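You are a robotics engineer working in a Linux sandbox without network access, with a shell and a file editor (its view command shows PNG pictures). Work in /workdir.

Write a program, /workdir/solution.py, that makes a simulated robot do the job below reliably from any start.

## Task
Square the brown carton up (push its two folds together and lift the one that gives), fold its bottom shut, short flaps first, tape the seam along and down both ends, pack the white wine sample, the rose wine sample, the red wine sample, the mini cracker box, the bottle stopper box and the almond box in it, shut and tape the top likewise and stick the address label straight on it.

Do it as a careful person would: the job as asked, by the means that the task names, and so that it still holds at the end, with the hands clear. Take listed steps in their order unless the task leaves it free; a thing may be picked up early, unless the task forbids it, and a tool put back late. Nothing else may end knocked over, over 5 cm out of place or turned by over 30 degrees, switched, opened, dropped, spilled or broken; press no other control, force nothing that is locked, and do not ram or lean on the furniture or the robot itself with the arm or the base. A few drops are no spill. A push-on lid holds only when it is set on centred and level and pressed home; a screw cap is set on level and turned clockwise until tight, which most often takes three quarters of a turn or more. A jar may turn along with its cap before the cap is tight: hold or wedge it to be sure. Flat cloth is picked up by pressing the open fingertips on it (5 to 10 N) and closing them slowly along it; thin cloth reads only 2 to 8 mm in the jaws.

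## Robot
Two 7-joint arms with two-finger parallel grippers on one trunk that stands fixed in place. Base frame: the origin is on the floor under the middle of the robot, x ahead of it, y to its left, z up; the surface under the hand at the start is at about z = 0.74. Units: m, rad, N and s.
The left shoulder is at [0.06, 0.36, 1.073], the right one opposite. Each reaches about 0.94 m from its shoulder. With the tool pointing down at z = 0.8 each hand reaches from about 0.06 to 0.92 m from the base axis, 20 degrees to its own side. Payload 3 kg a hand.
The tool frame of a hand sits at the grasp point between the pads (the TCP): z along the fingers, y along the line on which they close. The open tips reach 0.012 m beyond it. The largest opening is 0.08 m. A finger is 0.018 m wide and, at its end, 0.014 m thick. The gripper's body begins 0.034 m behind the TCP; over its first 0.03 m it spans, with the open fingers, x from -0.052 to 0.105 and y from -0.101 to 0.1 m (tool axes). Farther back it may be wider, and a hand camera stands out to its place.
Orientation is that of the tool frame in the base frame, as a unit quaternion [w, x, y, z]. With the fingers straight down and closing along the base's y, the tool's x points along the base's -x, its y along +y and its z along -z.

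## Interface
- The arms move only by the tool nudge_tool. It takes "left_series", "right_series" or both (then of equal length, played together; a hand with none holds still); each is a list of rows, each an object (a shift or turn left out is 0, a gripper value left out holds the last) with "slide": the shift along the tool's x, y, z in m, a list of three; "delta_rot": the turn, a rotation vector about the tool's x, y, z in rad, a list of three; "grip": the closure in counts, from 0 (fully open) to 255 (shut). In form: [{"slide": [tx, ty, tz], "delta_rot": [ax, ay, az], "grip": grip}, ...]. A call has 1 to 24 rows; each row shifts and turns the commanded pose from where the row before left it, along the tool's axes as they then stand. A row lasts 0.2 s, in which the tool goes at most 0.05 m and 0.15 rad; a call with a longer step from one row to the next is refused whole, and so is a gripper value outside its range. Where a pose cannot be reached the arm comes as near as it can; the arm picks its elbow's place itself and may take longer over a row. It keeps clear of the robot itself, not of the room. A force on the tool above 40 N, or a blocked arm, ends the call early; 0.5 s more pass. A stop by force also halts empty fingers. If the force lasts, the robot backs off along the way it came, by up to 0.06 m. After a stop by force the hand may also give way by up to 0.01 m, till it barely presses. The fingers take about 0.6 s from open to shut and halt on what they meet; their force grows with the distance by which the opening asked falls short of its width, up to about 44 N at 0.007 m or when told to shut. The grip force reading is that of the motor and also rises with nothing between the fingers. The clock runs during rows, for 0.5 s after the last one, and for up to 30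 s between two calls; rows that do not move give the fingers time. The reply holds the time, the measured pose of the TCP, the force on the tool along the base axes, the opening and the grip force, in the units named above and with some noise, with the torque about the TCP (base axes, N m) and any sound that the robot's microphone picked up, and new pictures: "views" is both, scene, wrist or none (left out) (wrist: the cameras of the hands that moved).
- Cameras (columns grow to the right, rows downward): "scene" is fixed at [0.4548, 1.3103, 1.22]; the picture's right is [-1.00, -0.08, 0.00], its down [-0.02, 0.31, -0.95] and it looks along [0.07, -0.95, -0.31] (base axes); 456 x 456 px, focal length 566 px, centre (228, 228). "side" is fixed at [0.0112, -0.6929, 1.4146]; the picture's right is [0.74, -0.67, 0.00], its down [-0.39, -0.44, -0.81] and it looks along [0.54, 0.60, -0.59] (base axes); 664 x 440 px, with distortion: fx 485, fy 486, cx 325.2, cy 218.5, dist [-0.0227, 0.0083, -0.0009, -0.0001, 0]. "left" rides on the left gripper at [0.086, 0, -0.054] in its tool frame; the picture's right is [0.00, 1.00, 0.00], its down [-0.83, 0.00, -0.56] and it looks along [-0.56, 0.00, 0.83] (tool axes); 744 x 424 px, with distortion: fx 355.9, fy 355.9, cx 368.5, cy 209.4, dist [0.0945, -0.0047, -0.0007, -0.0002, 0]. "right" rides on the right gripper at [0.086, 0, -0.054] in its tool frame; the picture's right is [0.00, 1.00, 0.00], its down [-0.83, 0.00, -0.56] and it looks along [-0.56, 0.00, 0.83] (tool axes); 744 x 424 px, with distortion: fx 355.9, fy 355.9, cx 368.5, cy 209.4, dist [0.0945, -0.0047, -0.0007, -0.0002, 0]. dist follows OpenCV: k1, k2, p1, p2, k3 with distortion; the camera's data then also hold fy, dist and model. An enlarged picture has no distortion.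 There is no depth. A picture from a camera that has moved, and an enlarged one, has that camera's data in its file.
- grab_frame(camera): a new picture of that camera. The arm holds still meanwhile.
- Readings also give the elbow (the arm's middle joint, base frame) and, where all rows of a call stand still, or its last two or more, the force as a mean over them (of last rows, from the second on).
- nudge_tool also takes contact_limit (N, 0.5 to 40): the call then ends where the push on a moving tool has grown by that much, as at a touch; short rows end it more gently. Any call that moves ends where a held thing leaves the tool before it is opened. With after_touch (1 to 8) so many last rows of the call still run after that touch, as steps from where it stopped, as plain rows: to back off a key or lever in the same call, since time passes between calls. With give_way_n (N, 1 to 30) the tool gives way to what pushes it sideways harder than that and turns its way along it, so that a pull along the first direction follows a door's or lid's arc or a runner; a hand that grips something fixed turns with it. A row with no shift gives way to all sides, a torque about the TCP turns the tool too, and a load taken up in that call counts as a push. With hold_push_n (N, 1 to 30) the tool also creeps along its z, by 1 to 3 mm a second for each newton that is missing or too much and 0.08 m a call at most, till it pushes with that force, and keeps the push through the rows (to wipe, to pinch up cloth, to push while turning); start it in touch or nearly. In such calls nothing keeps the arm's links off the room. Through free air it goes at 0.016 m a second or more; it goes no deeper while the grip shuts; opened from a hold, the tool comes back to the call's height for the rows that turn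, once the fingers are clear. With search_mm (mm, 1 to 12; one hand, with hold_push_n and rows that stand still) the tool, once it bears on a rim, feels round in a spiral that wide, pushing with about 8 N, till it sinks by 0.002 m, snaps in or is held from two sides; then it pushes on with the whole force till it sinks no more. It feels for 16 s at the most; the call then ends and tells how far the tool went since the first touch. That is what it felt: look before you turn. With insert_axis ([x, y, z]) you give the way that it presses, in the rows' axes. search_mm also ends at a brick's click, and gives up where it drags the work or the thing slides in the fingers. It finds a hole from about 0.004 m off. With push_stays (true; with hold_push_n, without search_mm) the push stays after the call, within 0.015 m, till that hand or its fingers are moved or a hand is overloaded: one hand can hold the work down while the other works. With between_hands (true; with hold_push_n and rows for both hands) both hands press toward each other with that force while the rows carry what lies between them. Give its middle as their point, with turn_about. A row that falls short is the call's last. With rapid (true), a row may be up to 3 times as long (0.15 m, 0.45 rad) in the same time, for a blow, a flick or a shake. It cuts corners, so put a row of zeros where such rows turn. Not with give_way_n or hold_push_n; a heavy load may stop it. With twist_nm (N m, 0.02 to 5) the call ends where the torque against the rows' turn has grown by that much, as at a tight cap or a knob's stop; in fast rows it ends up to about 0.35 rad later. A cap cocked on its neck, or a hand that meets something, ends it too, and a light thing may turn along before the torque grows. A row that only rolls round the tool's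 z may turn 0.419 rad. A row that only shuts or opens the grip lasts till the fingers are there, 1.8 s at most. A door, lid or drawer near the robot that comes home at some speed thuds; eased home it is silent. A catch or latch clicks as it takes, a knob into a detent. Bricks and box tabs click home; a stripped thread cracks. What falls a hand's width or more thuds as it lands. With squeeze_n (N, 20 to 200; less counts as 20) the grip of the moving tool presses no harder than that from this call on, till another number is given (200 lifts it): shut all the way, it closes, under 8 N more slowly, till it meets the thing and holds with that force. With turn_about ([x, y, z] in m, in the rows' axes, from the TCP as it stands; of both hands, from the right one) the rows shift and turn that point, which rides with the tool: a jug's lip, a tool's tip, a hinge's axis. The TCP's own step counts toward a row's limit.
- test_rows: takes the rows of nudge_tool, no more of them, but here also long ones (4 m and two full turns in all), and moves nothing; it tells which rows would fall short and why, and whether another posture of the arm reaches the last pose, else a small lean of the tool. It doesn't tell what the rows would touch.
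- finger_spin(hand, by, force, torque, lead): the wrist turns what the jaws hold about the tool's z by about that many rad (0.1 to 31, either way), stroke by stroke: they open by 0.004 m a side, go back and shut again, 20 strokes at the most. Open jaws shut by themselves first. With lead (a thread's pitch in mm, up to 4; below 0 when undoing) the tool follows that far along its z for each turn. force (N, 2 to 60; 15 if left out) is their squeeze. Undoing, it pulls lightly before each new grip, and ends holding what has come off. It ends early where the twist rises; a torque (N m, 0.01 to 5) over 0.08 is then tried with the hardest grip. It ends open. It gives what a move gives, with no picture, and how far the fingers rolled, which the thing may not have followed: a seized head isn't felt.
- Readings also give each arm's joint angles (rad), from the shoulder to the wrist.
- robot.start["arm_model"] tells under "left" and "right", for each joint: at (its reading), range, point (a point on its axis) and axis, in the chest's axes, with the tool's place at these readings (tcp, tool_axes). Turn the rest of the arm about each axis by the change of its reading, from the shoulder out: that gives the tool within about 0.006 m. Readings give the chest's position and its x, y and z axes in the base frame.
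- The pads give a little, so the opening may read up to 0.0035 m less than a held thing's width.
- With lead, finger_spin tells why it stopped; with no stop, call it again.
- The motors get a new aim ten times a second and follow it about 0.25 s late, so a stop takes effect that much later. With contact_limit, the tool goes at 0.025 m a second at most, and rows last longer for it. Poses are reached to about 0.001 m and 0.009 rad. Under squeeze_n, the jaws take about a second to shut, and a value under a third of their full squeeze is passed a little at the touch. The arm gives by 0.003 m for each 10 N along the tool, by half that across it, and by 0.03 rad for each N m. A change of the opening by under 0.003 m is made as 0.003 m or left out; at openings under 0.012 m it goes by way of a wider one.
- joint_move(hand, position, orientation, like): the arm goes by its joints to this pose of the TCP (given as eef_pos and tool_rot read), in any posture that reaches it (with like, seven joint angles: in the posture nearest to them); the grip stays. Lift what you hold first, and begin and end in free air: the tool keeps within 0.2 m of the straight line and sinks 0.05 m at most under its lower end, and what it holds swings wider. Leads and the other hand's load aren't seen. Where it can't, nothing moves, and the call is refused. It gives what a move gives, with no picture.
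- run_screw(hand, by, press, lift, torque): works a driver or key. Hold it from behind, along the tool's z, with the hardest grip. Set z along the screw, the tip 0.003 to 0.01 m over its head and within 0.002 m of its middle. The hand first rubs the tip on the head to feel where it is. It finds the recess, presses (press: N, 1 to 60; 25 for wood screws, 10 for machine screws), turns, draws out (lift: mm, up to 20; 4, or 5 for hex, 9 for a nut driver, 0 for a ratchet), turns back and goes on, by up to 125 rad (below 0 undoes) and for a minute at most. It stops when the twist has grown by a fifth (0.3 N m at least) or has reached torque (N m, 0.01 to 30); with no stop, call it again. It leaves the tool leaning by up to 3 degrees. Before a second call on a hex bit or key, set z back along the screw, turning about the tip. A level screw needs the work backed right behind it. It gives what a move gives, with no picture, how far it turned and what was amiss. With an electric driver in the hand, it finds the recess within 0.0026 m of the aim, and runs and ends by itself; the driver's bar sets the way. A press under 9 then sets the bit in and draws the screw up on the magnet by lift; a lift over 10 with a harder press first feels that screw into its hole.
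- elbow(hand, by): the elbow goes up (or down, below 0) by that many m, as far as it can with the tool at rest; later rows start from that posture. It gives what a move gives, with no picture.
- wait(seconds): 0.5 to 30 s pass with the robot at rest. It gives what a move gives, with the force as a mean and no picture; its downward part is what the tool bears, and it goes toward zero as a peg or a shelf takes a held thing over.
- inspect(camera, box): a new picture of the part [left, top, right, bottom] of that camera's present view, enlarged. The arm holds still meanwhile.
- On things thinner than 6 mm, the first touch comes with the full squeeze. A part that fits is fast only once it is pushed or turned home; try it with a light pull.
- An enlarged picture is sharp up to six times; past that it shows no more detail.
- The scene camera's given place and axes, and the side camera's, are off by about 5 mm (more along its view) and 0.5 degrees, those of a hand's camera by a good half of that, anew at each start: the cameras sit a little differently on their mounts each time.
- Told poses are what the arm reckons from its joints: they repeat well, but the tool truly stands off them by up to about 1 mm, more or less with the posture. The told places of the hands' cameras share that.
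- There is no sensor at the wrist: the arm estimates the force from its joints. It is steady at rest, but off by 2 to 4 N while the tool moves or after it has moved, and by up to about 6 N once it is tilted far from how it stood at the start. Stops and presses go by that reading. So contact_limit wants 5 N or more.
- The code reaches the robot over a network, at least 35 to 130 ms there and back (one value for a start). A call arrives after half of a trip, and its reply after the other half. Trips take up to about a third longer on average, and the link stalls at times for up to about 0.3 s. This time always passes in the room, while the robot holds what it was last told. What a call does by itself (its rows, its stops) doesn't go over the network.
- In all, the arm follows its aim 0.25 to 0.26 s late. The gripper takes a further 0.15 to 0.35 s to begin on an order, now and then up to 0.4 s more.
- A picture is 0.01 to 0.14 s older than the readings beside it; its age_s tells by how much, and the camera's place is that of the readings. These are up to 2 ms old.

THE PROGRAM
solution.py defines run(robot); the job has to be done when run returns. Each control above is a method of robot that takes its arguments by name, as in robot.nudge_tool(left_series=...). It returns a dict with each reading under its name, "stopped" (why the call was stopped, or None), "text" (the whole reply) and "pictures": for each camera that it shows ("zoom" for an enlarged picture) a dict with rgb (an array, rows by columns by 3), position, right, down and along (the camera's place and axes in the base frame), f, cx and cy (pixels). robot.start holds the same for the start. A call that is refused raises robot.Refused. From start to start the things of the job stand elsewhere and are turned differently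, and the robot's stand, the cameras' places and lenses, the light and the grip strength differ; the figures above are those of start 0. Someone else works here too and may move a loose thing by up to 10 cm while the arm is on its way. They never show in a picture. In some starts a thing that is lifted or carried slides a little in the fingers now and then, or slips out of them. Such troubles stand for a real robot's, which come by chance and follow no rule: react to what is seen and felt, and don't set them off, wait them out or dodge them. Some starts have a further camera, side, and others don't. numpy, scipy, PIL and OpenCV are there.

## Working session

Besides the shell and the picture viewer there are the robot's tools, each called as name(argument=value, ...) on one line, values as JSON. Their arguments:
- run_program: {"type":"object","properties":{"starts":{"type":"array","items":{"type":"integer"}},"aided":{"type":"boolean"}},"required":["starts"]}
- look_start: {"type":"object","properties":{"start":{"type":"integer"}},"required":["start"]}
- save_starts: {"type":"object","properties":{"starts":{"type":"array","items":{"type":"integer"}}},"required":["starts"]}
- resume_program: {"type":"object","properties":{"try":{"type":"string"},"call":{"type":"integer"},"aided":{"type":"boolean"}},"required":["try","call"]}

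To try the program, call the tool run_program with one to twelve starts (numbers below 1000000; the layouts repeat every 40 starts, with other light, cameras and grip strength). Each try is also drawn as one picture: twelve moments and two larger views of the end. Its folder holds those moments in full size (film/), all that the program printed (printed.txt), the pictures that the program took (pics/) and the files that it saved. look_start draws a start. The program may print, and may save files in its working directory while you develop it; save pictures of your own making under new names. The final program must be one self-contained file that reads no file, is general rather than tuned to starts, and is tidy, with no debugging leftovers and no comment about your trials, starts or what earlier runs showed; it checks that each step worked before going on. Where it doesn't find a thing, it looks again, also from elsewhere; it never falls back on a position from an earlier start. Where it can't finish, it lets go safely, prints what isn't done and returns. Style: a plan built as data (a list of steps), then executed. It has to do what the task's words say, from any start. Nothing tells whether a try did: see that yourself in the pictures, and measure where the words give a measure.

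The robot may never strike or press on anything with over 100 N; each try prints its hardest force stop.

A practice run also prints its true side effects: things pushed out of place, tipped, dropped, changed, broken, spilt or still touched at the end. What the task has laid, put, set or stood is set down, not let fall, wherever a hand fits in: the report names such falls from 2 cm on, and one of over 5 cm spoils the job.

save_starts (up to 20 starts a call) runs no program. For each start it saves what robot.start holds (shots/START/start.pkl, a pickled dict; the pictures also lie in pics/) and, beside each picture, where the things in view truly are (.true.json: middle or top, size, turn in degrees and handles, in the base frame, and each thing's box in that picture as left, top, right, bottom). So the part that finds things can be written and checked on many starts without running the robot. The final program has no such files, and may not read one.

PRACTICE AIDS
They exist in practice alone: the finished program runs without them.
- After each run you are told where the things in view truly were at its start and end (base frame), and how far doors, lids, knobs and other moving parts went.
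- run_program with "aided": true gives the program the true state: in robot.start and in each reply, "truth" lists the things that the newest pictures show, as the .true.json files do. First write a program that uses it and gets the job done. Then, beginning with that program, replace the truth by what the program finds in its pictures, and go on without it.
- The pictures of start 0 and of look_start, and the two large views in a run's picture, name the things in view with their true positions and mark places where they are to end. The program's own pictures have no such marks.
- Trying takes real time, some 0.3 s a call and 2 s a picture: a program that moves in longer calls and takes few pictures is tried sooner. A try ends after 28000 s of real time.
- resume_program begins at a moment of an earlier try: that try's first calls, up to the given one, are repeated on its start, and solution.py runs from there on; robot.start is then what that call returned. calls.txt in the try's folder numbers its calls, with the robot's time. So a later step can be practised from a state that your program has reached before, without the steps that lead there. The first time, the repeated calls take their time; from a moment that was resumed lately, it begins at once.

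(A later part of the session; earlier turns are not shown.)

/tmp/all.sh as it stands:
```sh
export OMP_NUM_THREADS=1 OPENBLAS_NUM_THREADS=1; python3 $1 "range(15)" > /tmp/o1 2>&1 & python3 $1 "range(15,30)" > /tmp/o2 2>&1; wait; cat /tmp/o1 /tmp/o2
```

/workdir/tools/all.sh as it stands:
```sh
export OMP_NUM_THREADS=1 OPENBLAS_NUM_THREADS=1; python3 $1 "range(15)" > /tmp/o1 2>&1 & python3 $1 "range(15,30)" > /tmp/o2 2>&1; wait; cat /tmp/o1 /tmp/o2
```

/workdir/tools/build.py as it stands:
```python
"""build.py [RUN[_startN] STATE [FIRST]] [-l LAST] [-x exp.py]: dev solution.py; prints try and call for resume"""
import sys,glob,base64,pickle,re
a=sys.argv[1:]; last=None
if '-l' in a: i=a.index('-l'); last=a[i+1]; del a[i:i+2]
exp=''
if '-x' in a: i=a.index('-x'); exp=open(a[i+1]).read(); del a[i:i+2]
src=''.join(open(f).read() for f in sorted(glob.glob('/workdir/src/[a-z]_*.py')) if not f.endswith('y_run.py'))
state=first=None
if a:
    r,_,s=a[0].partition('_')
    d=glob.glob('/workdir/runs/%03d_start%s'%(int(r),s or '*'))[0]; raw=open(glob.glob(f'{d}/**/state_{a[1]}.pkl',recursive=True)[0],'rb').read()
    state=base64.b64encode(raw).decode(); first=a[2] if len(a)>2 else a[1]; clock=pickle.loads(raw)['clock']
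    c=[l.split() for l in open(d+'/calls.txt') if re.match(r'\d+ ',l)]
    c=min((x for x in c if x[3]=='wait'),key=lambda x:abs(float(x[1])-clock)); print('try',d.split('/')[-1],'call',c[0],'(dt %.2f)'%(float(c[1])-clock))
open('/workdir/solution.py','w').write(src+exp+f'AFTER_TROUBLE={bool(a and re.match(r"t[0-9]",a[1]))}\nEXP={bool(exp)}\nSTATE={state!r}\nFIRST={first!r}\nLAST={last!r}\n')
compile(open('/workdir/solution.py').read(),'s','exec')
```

```bash
cd /workdir && cat src/x_plan.py src/y_run.py src/z_dev.py
```

```text
# ---------------------------------------------------------------- the plan

class Job:
    """The robot and what is known of the work so far."""

    def __init__(self, robot):
        self.rig = Rig(robot)
        self.eyes = Eyes(self.rig)
        self.flat = self.spot = self.tube = self.gun_home = self.held = self.pinch = None
        self.squeezed = self.on_end = self.rolled = False
        self.creased, self.dragged = set(), []

    @property
    def box(self):
        return self.eyes.places["carton"]

    def crowding(self, balls):
        """What it costs to take up some room: little for an item in the way, more for the gun, most for what must stay."""
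        weights = {"leaflet": 3, "label": 3, GUN: 0.3, "table": 0, "carton": 0}
        return sum(weight * (gap < 0.008) * (1 + 10 * (0.008 - gap)) for name, place in self.eyes.places.items()
                   if (weight := weights.get(name, 0.015)) for gap in [room(balls, [place])])


def look_round(job):
    missing = job.eyes.learn(job.eyes.survey())
    for name, place in job.eyes.places.items(): compare(name, place, 0.003)  # dev
    for name in missing:
        job.eyes.locate(name)
    job.gun_home = job.eyes.places[GUN]


def put_back(job):
    """Sets down what a hand holds where it was taken; if the arm sticks on the way, it goes round by its joints."""
    rig, (name, hold) = job.rig, job.held
    try:
        if rig.aim[hold.hand][1][2, 0] > 0.5:
            carry(job, ready_pose(job.spot))
        put_at(job, job.eyes.places[name])
    except Trouble:
        if rig.holds(hold.hand):
            rig.rise(hold.hand, FREE)
            rig.swing(hold.hand, *hold.way(job.eyes.places[name]))
        raise


def clear_hands(job):
    """Takes the hands off the work and rests them. What they hold is put back, what they lost is looked for."""
    rig, (name, hold) = job.rig, job.held or (None, None)
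    empty = [hand for hand in HANDS if not (hold and hand == hold.hand and rig.holds(hand))]
    lost = hold and hold.hand in empty
    if lost:
        job.eyes.places[name] = replace(job.eyes.places[name], middle=at_height(rig.pose(hold.hand)[0], TABLE))
    with suppress(Trouble):
        rig.follow({hand: [moved(rig.pose(hand), -0.03 * rig.pose(hand)[1][:, 2])] for hand in empty}, pace=0.01)
    for hand in sorted(empty, key=lambda hand: -rig.pose(hand)[0][2]):
        with suppress(Trouble):
            rig.rise(hand, FREE)
        rig.swing(hand, REST[hand])
    if lost:
        with suppress(Unseen):
            job.eyes.locate(name)
        job.held = None
    elif hold:
        put_back(job)
        rig.rest(*HANDS)


@dataclass(frozen=True)
class Step:
    """A step of the plan. Each looks at the state of the work first and checks its result, so it can be tried again."""
    name: str
    action: object
    arguments: tuple = ()
    attempts: int = 4
    needed: bool = True


PLAN = [
    Step("look round", look_round),
    Step("make room", make_room, attempts=7),
    Step("square the carton up", square_up, attempts=6),
    Step("stand the carton bottom up", stand_up),
    Step("fold the bottom shut", fold_flaps),
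    Step("tape the bottom", tape_seam, (box_work,), attempts=10),
    Step("lay the tape gun aside", put_gun_away, (box_work,), attempts=6),
    Step("turn the box over", turn_over, attempts=2),
    *(Step(f"pack the {item.name}", pack, (item,)) for item in ITEMS),
    Step("fold the top shut", fold_flaps),
    Step("tape the top", tape_seam, (label_work,), attempts=10),
    Step("put the tape gun back", put_gun_away, (label_work,), needed=False),
    Step("stick the label on", stick_label),
    Step("press the label down", press_label, attempts=2),
    Step("take the hands clear", clear_hands),
]


def carry_out(job, step):
    """Tells whether a step worked within its attempts."""
    mishaps = Trouble, job.rig.robot.Refused
    for _ in range(step.attempts):
        try:
            if job.held:
                clear_hands(job)
            step.action(job, *step.arguments)
            return True
        except mishaps as mishap:
            print(f"{step.name}: {mishap}")
            trouble(job)  # dev
            with suppress(*mishaps):
                clear_hands(job)
    return False


def run(robot):
    job, undone = Job(robot), list(PLAN)
    for step in PLAN:
        if carry_out(job, step):
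            undone.remove(step)
        elif step.needed:
            break
    print("Not done: " + "; ".join(step.name for step in undone) if undone else "The parcel is packed, taped and labelled.")

import sys, pickle, base64, traceback, time
np.set_printoptions(precision=4, suppress=True, linewidth=200)
_LOG = open('log.txt', 'w'); TRUTH = {}; ROBOT = None
def log(*a): print(*a, file=_LOG, flush=True)
def note(r):
    tr = r.get('truth'); new = {}
    if tr:
        for t in (tr['things'] if isinstance(tr, dict) else tr): new[t['name']] = t
    TRUTH.update(new); return new
def peek(cam, show=True):
    new = note(ROBOT.grab_frame(camera=cam)); c = new.get('brown carton', {})
    if show: log('   PEEK', cam, c.get('centre'), c.get('yaw'), c.get('tilt'), ' '.join('%s=%.0f' % (''.join(w[0] for w in n.split()[2:]), t['now']) for n, t in sorted(new.items()) if 'now' in t and abs(t['now']) > 0.6 and 'left wall' not in n and 'back wall' not in n))
def zoom(cam, P, half):
    c = CAMS[cam] if cam in CAMS else ROBOT.grab_frame(camera=cam)['pictures'][cam]
    if cam in ('scene', 'side'): CAMS[cam] = c
    d = np.asarray(P) - c['position']; z = d @ c['along']
    u = c['cx'] + c['f'] * (d @ c['right']) / z; v = c['cy'] + c['f'] * (d @ c['down']) / z; h = half * c['f'] / z
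    H, W = c['rgb'].shape[:2]
    note(ROBOT.inspect(camera=cam, box=[int(max(0, u - h * W / H)), int(max(0, v - h)), int(min(W, u + h * W / H)), int(min(H, v + h))]))
CAMS = {}
_call = Rig.call
def _logged(self, control, **a):
    aim = dict(self.aim); s = _call(self, control, **a); r = self.reading
    heard = [x for x in r['text'].split('\n') if 'heard' in x]
    for h in HANDS:
        if h + '_series' in a or a.get('hand') == h or np.linalg.norm(self.force(h)) > 7:
            p, R = self.pose(h); e = apart((p, R), aim[h])[1]; F = self.force(h); jm = control == 'joint_move' and a['hand'] == h
            loud = jm or s or heard or np.linalg.norm(F) > 7 or e > 0.025 or np.linalg.norm(p - aim[h][0]) > 0.004
            log('%s%.1f' % (' ' if loud else '.', r['clock']), h[0], np.round(p, 3), *(('jm', np.round(self.joints(h), 2)) if jm else ('e', np.round((p - aim[h][0]) * 1000).astype(int), '%.2f' % e, 'F', np.round(F).astype(int), 'w%.3f' % self.width(h), np.round(self.joints(h), 2) if e > 0.05 else '')), (s or '')[:70].replace('stopped in ', ''), *[x[:60] for x in heard])
    return s
Rig.call = _logged
_N = [0]; STEP = ['']
def keep(eyes, hand, r):
    new = note(r); pic = dict(r['pictures'][hand]); pic['rgb'] = cv2.imencode('.png', pic['rgb'])[1]; _N[0] += 1
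    pickle.dump(dict(hand=hand, tag=STEP[0], pic=pic, truth=dict(TRUTH), cams=_pack(eyes.cameras), places=_pack(eyes.places), reading={k: v for k, v in eyes.rig.reading.items() if k.startswith(('left', 'right', 'clock'))}), open('view%03d_%s_%s.pkl' % (_N[0], STEP[0], hand[0]), 'wb'))
def compare(name, place, least=0):
    try:
        per = 180; extra = ''
        if name == 'box':
            end = 'bottom' if place.middle[2] > 0.88 else 'top'
            P = [vec(*TRUTH['brown carton %s %s flap' % (s, end)]['pivot']) for s in ('front', 'back')]
            t = Place((P[0] + P[1]) / 2, bearing(TRUTH['brown carton front %s flap' % end]['axis']))
            extra = ' '.join('%s%.0f' % (s[0], TRUTH['brown carton %s %s flap' % (s, end)]['now']) for s in ('left', 'right', 'front', 'back')) + ' w%.0f z%.3f' % (TRUTH['brown carton right wall']['now'], t.middle[2])
        else:
            q = TRUTH[{'carton': 'brown carton', 'tube': 'brown carton', GUN: 'red tape gun', 'label': 'address label', 'leaflet': 'carton leaflet'}.get(name, name)]
            t = Place(vec(*q['centre']), q['yaw']); extra = ('tilt %d' % q['tilt'] if q['tilt'] else '') + (' shape%d' % SHAPES[name].index(place.shape) if place.shape in SHAPES.get(name, [0])[1:] else '')
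            if name == 'carton': t.middle = t.at(0.085); per = 360
            if name == 'tube': a = TRUTH['brown carton right wall']['now']; t.middle = t.at(0.17 * cos(a)); extra = 'angle %.0f' % a
            if name == 'leaflet': t.middle = t.at(0, -0.092)
            if name in ('label', 'leaflet'): t.yaw += 90
        d = (place.middle - t.middle)[:2]
        if np.linalg.norm(d) >= least: log('    CMP', name, np.round(place.middle[:2], 3), '%.0f' % place.yaw, 'err', np.round(d * 1000).astype(int), '%.1f' % wrap(place.yaw - t.yaw, per), extra)
    except KeyError: pass
def packed(item):
    box = JOB.box; out = []
    for i in ITEMS[:ITEMS.index(item) + 1]:
        if t := TRUTH.get(i.name): c = box.inner(vec(*t['centre'])); out.append('%s %d,%d,%d y%d t%d' % (i.name[:3], c[0] * 1000, c[1] * 1000, t['centre'][2] * 1000 - 740, wrap(t['yaw'] - box.yaw - 90, 180), t['tilt']))
    log('    IN', ' | '.join(out))
def true_seat(p, R):
    t = TRUTH.get('red tape gun')
    return np.round((R.T @ (vec(*t['centre']) - p) - IN_HAND @ (vec(0, 0, .029) - GRIP)) * 1000) if t else ''
def tape_pictures(box):
    if ZOOMS:
        zoom('scene', box.at(0, 0, -0.02), 0.17)
def label_report(box):
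    if t := TRUTH.get('address label'): log('    LABEL', np.round(box.inner(vec(*t['centre'])) * 1000), 'yaw %.1f tilt %s' % (wrap(t['yaw'] + 90 - box.yaw, 180), t['tilt']))
_suppress = suppress
class suppress(_suppress):
    def __exit__(self, t, e, tb):
        if e: log('SUPPRESSED', str(e)[:90], ' '.join(f.name for f in traceback.extract_tb(tb)))
        return super().__exit__(t, e, tb)
ZOOMS = True; _T = [0]
def trouble(job):
    log('TROUBLE %s @%s' % (str(sys.exc_info()[1])[:110], ' '.join(f.name + ':%d' % f.lineno for f in traceback.extract_tb(sys.exc_info()[2])[1:])))
    _T[0] += 1; _save(job, 't%d' % _T[0])
    if _T[0] > 11: raise KeyboardInterrupt
def _pack(o):
    if isinstance(o, Place): return {'__place': (o.middle, o.yaw, next(((n, i) for n, L in SHAPES.items() for i, s in enumerate(L) if s is o.shape), o.shape and 'box'))}
    if isinstance(o, Camera): return {'__cam': (o.error, o.table)}
    if isinstance(o, tuple) and len(o) == 2 and isinstance(o[1], Hold): return {'__held': (o[0], vars(o[1]))}
    if isinstance(o, dict): return {k: _pack(v) for k, v in o.items()}
    return o
def _unpack(o):
    if not isinstance(o, dict): return o
    if '__cam' in o: return Camera(*o['__cam'])
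    if '__held' in o: h = Hold(**o['__held'][1]); return o['__held'][0], GUN_HOLD if h == GUN_HOLD else h
    if '__seat' in o: return None
    if '__place' in o:
        m, y, s = o['__place']; return box_at(m, y, m[2]) if s == 'box' else Place(m, y, s and SHAPES[s[0]][s[1]])
    return {k: _unpack(v) for k, v in o.items()}
def _save(job, name):
    pickle.dump({'job': _pack({k: v for k, v in vars(job).items() if k not in ('rig', 'eyes')}), 'eyes': _pack({k: v for k, v in vars(job.eyes).items() if k != 'rig'}), 'aim': job.rig.aim, 'truth': TRUTH, 'clock': ROBOT.wait(seconds=0.5)['clock']}, open('state_%s.pkl' % name, 'wb'))
NAMES = 'look room square stand fold tape gun flip pack0 pack1 pack2 pack3 pack4 pack5 fold2 tape2 gun2 label press clear'.split()
def run(robot):
    global ROBOT, JOB
    ROBOT = robot; note(robot.start); JOB = job = Job(robot); first = 0; assert len(NAMES) == len(PLAN)
    CAMS.update({k: v for k, v in robot.start.get('pictures', {}).items() if k in ('scene', 'side')})
    if STATE:
        st = pickle.loads(base64.b64decode(STATE)); first = NAMES.index(FIRST)
        vars(job).update(_unpack(st['job'])); vars(job.eyes).update(_unpack(st['eyes'])); job.rig.aim = {h: st['aim'][h] if apart(st['aim'][h], job.rig.pose(h))[0] < 0.012 else job.rig.pose(h) for h in HANDS}; TRUTH.update(st['truth'])
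        job.gun_home = job.gun_home or job.eyes.places.get(GUN)
        with suppress(Exception): CAMS['side'] = ROBOT.grab_frame(camera='side')['pictures']['side']
    try:
        if EXP:
            job.rig.aim = {h: job.rig.pose(h) for h in HANDS}
            if not exp(job): return
        if STATE and AFTER_TROUBLE: clear_hands(job)
        for name, step in list(zip(NAMES, PLAN))[first:]:
            _save(job, name); STEP[0] = name
            if name == LAST: break
            log('==', name, '%.0f' % job.rig.reading['clock'], time.strftime('%H:%M'))
            if not carry_out(job, step) and step.needed: log('GAVE UP'); break
        else: _save(job, 'end'); log('DONE')
    except KeyboardInterrupt: log('TOO MANY')
    except Exception: log('CRASH', traceback.format_exc()[-700:])
```

```bash
cd /workdir && cat src/a_geometry.py src/b_arm.py src/c_rig.py
```

```text
"""Square up a flat carton, tape its bottom, pack six things, tape its top and label it."""
import math
from contextlib import suppress
from dataclasses import dataclass, field, replace
from functools import cache, partial
from itertools import product

import cv2
import numpy as np
from scipy.ndimage import correlate1d, minimum_filter1d
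from scipy.optimize import least_squares
from scipy.spatial.transform import Rotation

LEFT, RIGHT = "left", "right"
HANDS = (LEFT, RIGHT)
OTHER = {LEFT: RIGHT, RIGHT: LEFT}
SIDE = {LEFT: 1.0, RIGHT: -1.0}
AHEAD, ACROSS, UP = np.eye(3)
SHOULDER = {hand: np.array([0.06, 0.36 * SIDE[hand], 0]) for hand in HANDS}
TABLE = 0.74


class Trouble(Exception):
    """A step did not do what it should."""


class Unseen(Trouble):
    """A thing was not found from anywhere."""


# ---------------------------------------------------------------- geometry
# Angles are in degrees unless a name says otherwise. A pose is (position, rotation matrix).

def vec(*values):
    return np.array(values, float)


def unit(v):
    return v / (np.linalg.norm(v, axis=-1, keepdims=True) + 1e-12)


def sin(degrees):
    return math.sin(math.radians(degrees))


def cos(degrees):
    return math.cos(math.radians(degrees))


def heading(degrees):
    return vec(cos(degrees), sin(degrees), 0)


def bearing(v):
    return math.degrees(math.atan2(v[1], v[0]))


def wrap(degrees, period=360):
    return (degrees + period / 2) % period - period / 2


def at_height(p, z):
    return vec(p[0], p[1], z)


def turn(axis, degrees):
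    return Rotation.from_rotvec(unit(axis) * math.radians(degrees)).as_matrix()


def from_rotvec(v):
    return Rotation.from_rotvec(v).as_matrix()


def to_rotvec(matrix):
    return Rotation.from_matrix(matrix).as_rotvec()


def aimed(fingers, camera):
    """The tool's rotation with the fingers along one direction and the camera toward another."""
    z = unit(fingers)
    x = unit(camera - z * (camera @ z))
    return np.column_stack([x, np.cross(z, x), z])


def leaning(toward, degrees, camera):
    """The tool pointing down, its wrist leaning toward a level direction."""
    return aimed(-UP * cos(degrees) - toward * sin(degrees), camera)


def moved(pose, shift):
    return pose[0] + shift, pose[1]


def between(a, b, share):
    return a[0] + (b[0] - a[0]) * share, a[1] @ from_rotvec(to_rotvec(a[1].T @ b[1]) * share)


def apart(a, b):
    """The distance (m) and the angle (rad) between two poses."""
    return np.linalg.norm(a[0] - b[0]), np.linalg.norm(to_rotvec(a[1].T @ b[1]))


def span(first, last, step):
    """Values after the first up to the last, at most a step apart."""
    return np.linspace(first, last, max(1, math.ceil(abs(last - first) / step - 1e-9)) + 1)[1:]


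def in_steps(poses, pace, swing):
    """The poses after the first on a way, at most a pace (m) and a swing (rad) apart."""
    return [between(a, b, share) for a, b in zip(poses, poses[1:]) for distance, angle in [apart(a, b)]
            for share in span(0, 1, 1 / max(1, distance / pace, angle / swing))]


def wrist(pose):
    return pose[0] - 0.207 * pose[1][:, 2]


def stretch(hand, p):
    """How far a point lies from a shoulder, seen from above."""
    return math.dist(p[:2], SHOULDER[hand][:2])


def grid(*lines):
    """All combinations of some lists of values, one in each row."""
    return np.stack(np.meshgrid(*lines), -1).reshape(-1, len(lines)).astype(float)

# ---------------------------------------------------------------- arm kinematics

class Arm:
    """The kinematics of one arm, worked out for many postures at once."""

    def __init__(self, start, hand):
        model = start["arm_model"][hand]
        origin, axes = np.array(start["chest position"]), np.array(start["chest axes"]).T
        self.side = SIDE[hand]
        self.zero = np.array(model["at"])
        self.low, self.high = np.array(model["range"]).T
        self.low[3] = 0.55  # the elbow is never quite stretched
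        self.points = np.array(model["point"]) @ axes.T + origin
        self.axes = np.array([unit(axes @ axis) for axis in model["axis"]])
        self.tcp = axes @ model["tcp"] + origin
        self.tool = axes @ np.array(model["tool_axes"]).T
        self.cross = np.array([np.cross(axis, -np.eye(3)) for axis in self.axes])
        low = vec(-1.6, -1.2, -1.8, 0.6, -2.4, 0.2, self.low[6])
        high = vec(1.6, 1.4, 1.8, 2.8, 2.4, 2.6, self.high[6])
        self.seeds = np.random.default_rng(0).uniform(low, high, (120, 7))

    def chain(self, q):
        """The tool's positions and rotations, and each joint's point and axis."""
        rotation, offset = np.tile(np.eye(3), (len(q), 1, 1)), np.zeros((len(q), 3))
        points, axes = [], []
        for i, k in enumerate(self.cross):
            point = rotation @ self.points[i] + offset
            points.append(point)
            axes.append(rotation @ self.axes[i])
            angle = (q[:, i] - self.zero[i])[:, None, None]
            rotation = rotation @ (np.eye(3) + np.sin(angle) * k + (1 - np.cos(angle)) * (k @ k))
            offset = point - rotation @ self.points[i]
        return rotation @ self.tcp + offset, rotation @ self.tool, np.stack(points, 1), np.stack(axes, 1)

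    def play(self, q):
        return np.minimum(q - self.low, self.high - q)

    def solve(self, q, pose, rounds):
        """Postures near q that reach the pose, easing off the joint limits, and what each misses it by."""
        for _ in range(rounds):
            p, rotation, points, axes = self.chain(q)
            error = np.hstack([pose[0] - p, 0.3 * to_rotvec(pose[1] @ rotation.transpose(0, 2, 1))])
            jacobian = np.concatenate([np.cross(axes, p[:, None] - points), 0.3 * axes], 2)
            damping = 1e-4 + 0.3 * (error ** 2).sum(1)
            square = jacobian.transpose(0, 2, 1) @ jacobian + damping[:, None, None] * np.eye(6)
            ease = 0.2 * np.sign(self.low + self.high - 2 * q) * np.maximum(0, 0.4 - self.play(q))
            rest = error - np.einsum("nji,nj->ni", jacobian, ease)
            step = ease + (jacobian @ np.linalg.solve(square, rest[..., None]))[..., 0]
            q = np.clip(q + step, self.low, self.high)
        return q, np.linalg.norm(error, axis=1)

    def balls(self, q):
        """The middles of balls that fill the forearm from the elbow on, the wrist's housing and the hand."""
        p, rotation, points, axes = self.chain(q)
        forearm = [points[:, 3] + (points[:, 5] - points[:, 3]) * share for share in np.linspace(0, 1, 6)]
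        hand = [p - rotation[:, :, 2] * back for back in (0.24, 0.17, 0.1)]
        return np.stack(forearm + [forearm[-1] - 0.085 * self.side * axes[:, 5]] + hand, 1)

    def comfort(self, q, miss, others, beside):
        """Above zero for postures with play at the joints that keep off the table, the other arm and points beside the wrist."""
        balls = self.balls(q)[:, :7]
        x, y, z = balls[:, 0].T
        lacking = [1.05 - z, 0.16 - self.side * y, -0.12 - x, 0.27 - np.hypot(x, y), TABLE + 0.125 - balls[..., 2].min(1)]
        cramped = (4, 3, 3, 3, 6) @ np.maximum(lacking, 0)
        for part, points, gap in ((balls[:, :6], others, 0.19), (balls[:, 5:], beside, 0.06)):
            if points is not None:
                cramped += 6 * np.maximum(0, gap - np.linalg.norm(part[:, :, None] - points, axis=3).min((1, 2)))
        return np.minimum(self.play(q).min(1), 0.45) - cramped - 100 * np.maximum(0, miss - 0.001)

    def plan(self, way, now=None, others=None, beside=None):
        """The best posture in which to begin a way of poses, and its least comfort along the way."""
        q, miss = self.solve(self.seeds if now is None else np.vstack([now, self.seeds]), way[0], 30)
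        score = self.comfort(q, miss, others, beside)
        kept = np.argsort(-score)[:40]
        first, q, score = q[kept], q[kept], score[kept]
        for pose in in_steps(way, 0.08, 0.3):
            q, miss = self.solve(q, pose, 5)
            score = np.minimum(score, self.comfort(q, miss, others, beside))
        effort = 0.02 * np.abs(first[:, [0, 2, 4]]).sum(1)
        if now is not None:
            effort += 0.01 * np.abs(first - now).sum(1)
        best = np.argmax(score - effort)
        return first[best], score[best]


# ---------------------------------------------------------------- moving the robot

TIP = 0.012
OPEN = 0.08
FREE = 1.06
REST = {hand: (vec(0.42, 0.46 * SIDE[hand], 1.14), aimed(-UP, -AHEAD)) for hand in HANDS}


def rising(hand, pose, z):
    """Two poses that lead up to a height: straight up, and then a little nearer if the arm is far out."""
    nearer = unit(at_height(SHOULDER[hand] - pose[0], 0)) * np.interp(stretch(hand, pose[0]), [0.7, 0.78], [0, 0.05])
    return [moved(pose, 0.56 * (z - pose[0][2]) * UP), moved(pose, (z - pose[0][2]) * UP + nearer)]


class Rig:
    """The robot's controls, with poses in the base frame."""

    def __init__(self, robot):
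        self.robot = robot
        self.reading = robot.start
        self.arms = {hand: Arm(robot.start, hand) for hand in HANDS}
        self.aim = {hand: self.pose(hand) for hand in HANDS}

    def pose(self, hand):
        w, x, y, z = self.reading[hand + "_tool_rot"]
        return np.array(self.reading[hand + "_eef_pos"]), Rotation.from_quat([x, y, z, w]).as_matrix()

    def force(self, hand):
        return np.array(self.reading[hand + "_contact_force"])

    def width(self, hand):
        return self.reading[hand + "_grip_width"]

    def squeeze(self, hand):
        return self.reading[hand + "_gripper_force"]

    def holds(self, hand):
        return self.squeeze(hand) > 0.9 and self.width(hand) > 0.012

    def joints(self, hand):
        return np.array(self.reading[hand + "_joint angles"])

    def call(self, control, **arguments):
        self.reading = getattr(self.robot, control)(**arguments)
        if self.reading["stopped"]:
            self.aim = {hand: self.pose(hand) for hand in HANDS}
        return self.reading["stopped"]

    def wait(self, seconds):
        self.call("wait", seconds=seconds)

    def grip(self, openings, squeeze=None):
        """Opens or shuts hands, given as {hand: opening}; a squeeze holds until the next one is given."""
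        rows = {hand + "_series": [{"grip": round(255 * (1 - opening / OPEN))}] for hand, opening in openings.items()}
        self.call("nudge_tool", **rows, **({"squeeze_n": squeeze} if squeeze else {}))

    def stations(self, ways, pace, swing):
        """The ways cut into rows, each a {hand: pose}."""
        rows, here = [], {hand: self.aim[hand] for hand in ways}
        for poses in zip(*ways.values()):
            there = dict(zip(ways, poses))
            steps = [apart(here[hand], there[hand]) for hand in ways]
            count = max(1, *(max(distance / pace, angle / swing) for distance, angle in steps))
            rows += [{hand: between(here[hand], there[hand], share) for hand in ways}
                     for share in span(0, 1, 1 / count)]
            here = there
        return rows

    def follow(self, ways, pace=0.045, swing=0.14, gently=False, pressing=False, touch=None, **options):
        """Takes the hands along {hand: poses} together. With touch (N), tells whether they met something."""
        if touch:
            options["contact_limit"] = touch
        rows = self.stations(ways, pace, swing)
        size = 20 if gently else 24
        for first in range(0, len(rows), size):
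            part = rows[first:first + size]
            if gently:
                part = self.eased(part)
            series = {hand + "_series": self.series(hand, [row[hand] for row in part]) for hand in ways}
            stopped = self.call("nudge_tool", **series, **options)
            if stopped and touch and "as much as was asked" in stopped:
                return True
            if stopped:
                raise Trouble(stopped)
            for hand in ways:
                distance, angle = apart(self.pose(hand), self.aim[hand])
                short = (distance > 0.016 or angle > 0.07 + 0.04 * pressing) and "hold_push_n" not in options
                if short or not (pressing or touch):
                    self.aim[hand] = self.pose(hand)
                if short:
                    raise Trouble(f"the {hand} hand fell short by {distance:.3f} m and {angle:.2f} rad")
        return False

    def eased(self, rows):
        """The rows with the first and the last cut up, for a soft start and stop."""
        def part(a, b, share):
            return {hand: between(a[hand], b[hand], share) for hand in b}

        if len(rows) == 1:
            rows = [part(self.aim, rows[0], 0.5), rows[0]]
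        return ([part(self.aim, rows[0], share) for share in (0.15, 0.5)] + rows[:-1]
                + [part(rows[-2], rows[-1], share) for share in (0.5, 0.85)] + rows[-1:])

    def series(self, hand, poses):
        rows = []
        for p, rotation in poses:
            p0, rotation0 = self.aim[hand]
            rows.append({"slide": (rotation0.T @ (p - p0)).tolist(),
                         "delta_rot": to_rotvec(rotation0.T @ rotation).tolist()})
            self.aim[hand] = p, rotation
        return rows

    def move(self, hand, *poses, **options):
        return self.follow({hand: poses}, **options)

    def shift(self, hand, *shifts, **options):
        """Moves a hand by one shift after another."""
        return self.move(hand, *(moved(self.aim[hand], shift) for shift in np.cumsum(shifts, 0)), **options)

    def rise(self, hand, z):
        """Lifts a hand to a height, if it is lower."""
        if self.aim[hand][0][2] < z - 0.005:
            self.move(hand, *rising(hand, self.aim[hand], z))

    def swing(self, hand, *way, beside=None):
        """Goes through free air by the joints to the first pose of a way, in a posture that suits all of it."""
        if not self.swung(hand, way, beside):
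            self.swung(hand, [REST[hand]], None)
            if not self.swung(hand, way, beside):
                self.move(hand, way[0])

    def swung(self, hand, way, beside):
        other = self.arms[OTHER[hand]].balls(self.joints(OTHER[hand])[None])[0]
        posture, comfort = self.arms[hand].plan(way, self.joints(hand), other, beside)
        if comfort < 0.15: log('  COMFORT', hand, '%.2f' % comfort)  # dev
        x, y, z, w = Rotation.from_matrix(way[0][1]).as_quat().tolist()
        try:
            stopped = self.call("joint_move", hand=hand, position=way[0][0].tolist(), orientation=[w, x, y, z],
                                like=posture.tolist())
        except self.robot.Refused:
            log('  REFUSED', hand, way[0][0], sys.exc_info()[1])  # dev
            return False
        self.aim[hand] = self.pose(hand)
        if stopped:
            raise Trouble(stopped)
        return True

    def rest(self, *hands):
        for hand in hands:
            if sum(apart(self.aim[hand], REST[hand])) > 0.03:
                self.rise(hand, FREE)
                self.swing(hand, REST[hand])

    def comfort(self, hand, way):
        return self.arms[hand].plan(way)[1]
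```

```bash
cd /workdir && cat tools/p3.py; time sh tools/all.sh tools/p3.py
```

```text
exec(open('/workdir/tools/vis.py').read())
def chk(job,poses,pre=(),post=()):
    w=low_way(job,poses); h=job.held[1].hand; c=job.rig.comfort(h,[*pre,*w[::3],w[-1],*post])
    return '^%d'%(100*(max(p[0][2] for p in w)-TABLE))+('' if c>.2 else '(c%.2f)'%c)
def take(job,name,holds,goal):
    h=first_hold(job,name,holds,goal); job.held=h and (name,h)
    if not h: out.append('NOTAKE')
    return h
def put_at(job,place):
    name,h=job.held; now=h.pose(job.eyes.places[name])
    out.append(name[:3]+('' if h.pitch==h.roll==0 else '/%d/%d'%(h.pitch,h.roll))+'R'*(h.hand==RIGHT)+chk(job,[now,*replace(h,roll=0).onward(place,now)[::-1]])); job.eyes.places[name]=place
def drag_thing(job,name):
    cv2.imwrite('/tmp/p%d.png'%n,plot(job.eyes.places,n,[('carton',job.spot),('carton',job.flat)],k=300)); raise Trouble('DRAG '+name+' hold %s'%first_hold(job,name,MOVING_HOLDS))
def tape(j,coming):
    put_gun_away(j,lambda j:taping_stage(j.box)); g=P[GUN]; j.held=GUN,GUN_HOLD; st=taping_stage(j.box).ways[0][2]
    a=chk(j,[GUN_HOLD.pose(g),*GUN_HOLD.onward(g,ready_pose(j.box))],post=st); p=gun_parking(j,busy_room(coming(j)))
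    if not p: out.append('NOPARK'); p=g
    out.append('| G'+a+chk(j,GUN_HOLD.onward(p,ready_pose(j.box))[::-1],pre=st)+'m'*int(np.linalg.norm(p.middle-g.middle)>0)); P[GUN]=p; put_gun_away(j,coming)
for n in eval(sys.argv[1]):
    j=job_of(n); t0=time.time(); LOG.clear(); out=[]; P=j.eyes.places; j.gun_home=P[GUN]
    try:
        make_room(j); out[:0]=['%.2f %.2f %.0f'%(*l[1][0],l[1][1]) for l in LOG if 'best' in l[0]]
        b=j.box; k=0
        while k<6:
            w=[b]+drag_way(b,j.flat,j.crowding); m=len(dragging_points(w)[LEFT]); k+=1; b=w[m-1]
            if m==len(w): break
        out.append('d%d'%k)
        P['carton']=j.spot; tape(j,box_work)
        P['carton']=box_at(j.spot.middle,j.spot.yaw,UPRIGHT)
        for i in ITEMS:
            if h:=take(j,i.name,PACKING_HOLDS,packing_goal(j.box)):
                s=chk(j,[h.pose(P[i.name]),*h.onward(P[i.name],packing_goal(j.box))])
                if 'c' in s: out.append(i.name[:3]+s)
            del P[i.name]
        tape(j,label_work)
        s=label_work(j); out.append('lab %d c%.2f'%(peeling_skew(j.rig,P['label']),s.comfort(j.rig,-9)))
    except Trouble as t: out.append(t)
    print(n,'%.0fs'%(time.time()-t0),*out,flush=True)
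0 9s 0.53 0.18 0 0.60 0.08 -70 whi^8 ros^8 d1 | G^25^25 | G^25^25 lab 0 c0.45
1 31s 0.53 0.18 0 0.58 -0.02 -100 whi^7 ros^8 red^8 min^8 d1 | G^25^25 | G^25^25 lab 0 c0.45
2 13s 0.55 0.16 -5 0.56 0.04 -100 bot/-30/0^8 alm/0/-15^8 d1 | G^25^25 | G^25^25 lab 0 c0.45
3 10s 0.53 0.20 0 0.56 0.08 -90 tapR^9 d1 | G^25^25m | G^25^25 lab 0 c0.45
4 14s 0.55 0.16 0 0.58 0.00 -80 whi^9 red^8 alm^7 d1 | G^25^25 | G^25^25 lab 20 c0.35
5 12s 0.57 0.16 0 0.58 0.10 -80 red/-15/-15^8 d1 | G^25^25 | G^25^25 lab 0 c0.45
6 21s 0.55 0.16 0 0.56 0.04 -90 whi^9 ros/15/0^8 min^8 d1 | G^25^25 | G^25^25 lab 0 c0.45
7 21s 0.55 0.16 0 0.58 -0.04 -100 whi^8 ros/15/-15^8 red^8 bot^7 d1 | G^25^25 | G^25^25 lab 0 c0.45
8 11s 0.53 0.16 0 0.50 0.12 -80 whi/0/15^9 ros/15/0^8 d1 | G^25^25 | G^25^25 lab 0 c0.45
9 13s 0.53 0.18 0 0.50 0.14 -80 whi^9 ros/-15/15^9 d2 | G^25^25 | G^25^25 lab 0 c0.26
10 12s 0.55 0.16 0 0.62 0.10 -70 d1 | G^25^25 | G^25^25 lab 0 c0.45
11 18s 0.53 0.16 0 0.58 0.02 -100 whi^8 ros^7 bot^8 d1 | G^25^25 | G^25^25 lab 0 c0.45
12 32s 0.53 0.16 0 0.58 -0.02 -90 whi^7 ros^8 min^7 bot^7 alm^8 d3 | G^25^25 | G^25^25 lab 20 c0.30
13 23s 0.57 0.14 0 0.58 0.02 -90 ros^7 bot/0/-15^8 alm^8 d1 | G^25^25 | G^25^25 lab 0 c0.45
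14 7s 0.57 0.18 -5 0.58 0.06 -80 tapR^14 d2 | G^25^25m | G^25^25m lab 0 c0.45
15 11s 0.57 0.16 0 0.58 0.10 -80 whi^8 min^7 d1 | G^25^25 | G^25^25 lab 20 c0.45
16 23s 0.53 0.18 0 0.58 0.04 -70 whi^8 min/-30/0^7 bot^8 d1 | G^25^25 | G^25^25 lab 0 c0.45
17 9s 0.55 0.16 0 0.58 0.06 -90 whi^8 min^8 d1 | G^25^25 | G^25^25 lab 0 c0.45
18 16s 0.57 0.14 0 0.58 -0.02 -90 whi^7 ros^8 red^8 alm^7 d1 | G^25^25 | G^25^25 lab 0 c0.45
19 12s 0.53 0.18 0 0.58 0.10 -70 whi^8 ros^8 bot^8 d1 | G^25^25 | G^25^25 lab 0 c0.45
20 19s 0.59 0.12 -5 0.58 -0.06 -90 red/-15/0^7 min^8 bot^7 d1 | G^25^25 | G^25^25 lab 0 c0.45
21 12s 0.61 0.16 -10 0.62 0.00 -90 whi^8 ros^8 red^9 tapR^9 d1 | G^25^25m | G^25^25 lab 0 c0.45
22 12s 0.53 0.18 0 0.50 0.14 -80 whi^9 ros^8 alm^8 d1 | G^25^25 | G^25^25 lab 0 c0.45
23 17s 0.53 0.16 0 0.50 0.06 -90 whi^8 red^8 d1 | G^25^25 | G^25^25 lab 0 c0.45
24 7s 0.51 0.22 5 0.58 0.12 -70 red^9 tapR^9 d1 | G^25^25m | G^25^25 lab 0 c0.45
25 21s 0.59 0.12 -5 0.60 0.00 -90 whi^8 redR^7 red^8 alm^8 ros^9 bot^8 d1 | G^25^25 | G^25^25 lab 0 c0.45
26 9s 0.57 0.16 0 0.58 0.06 -80 red/0/-15^14 bot^8 d1 | G^25^25 | G^25^25 lab 35 c0.33
27 29s 0.59 0.12 -10 0.58 0.02 -100 ros^8 red/-30/-27^8 min^8 alm^8 d1 | G^25^25 | G^25^25 lab 0 c0.45
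28 24s 0.53 0.18 0 0.60 0.00 -100 ros^8 min^7 bot^7 d2 | G^25^25 | G^25^25 lab 0 c0.45
29 10s 0.55 0.20 0 0.60 0.02 -80 whi^8 tapR^14 d2 | G^25^25m | G^25^25 lab 0 c0.45
real	4m9.009s
user	7m54.930s
sys	0m0.306s
```

```bash
cd /workdir && python3 tools/build.py && cp -r src dev/src_ctx14
```

```text
(no output)
```

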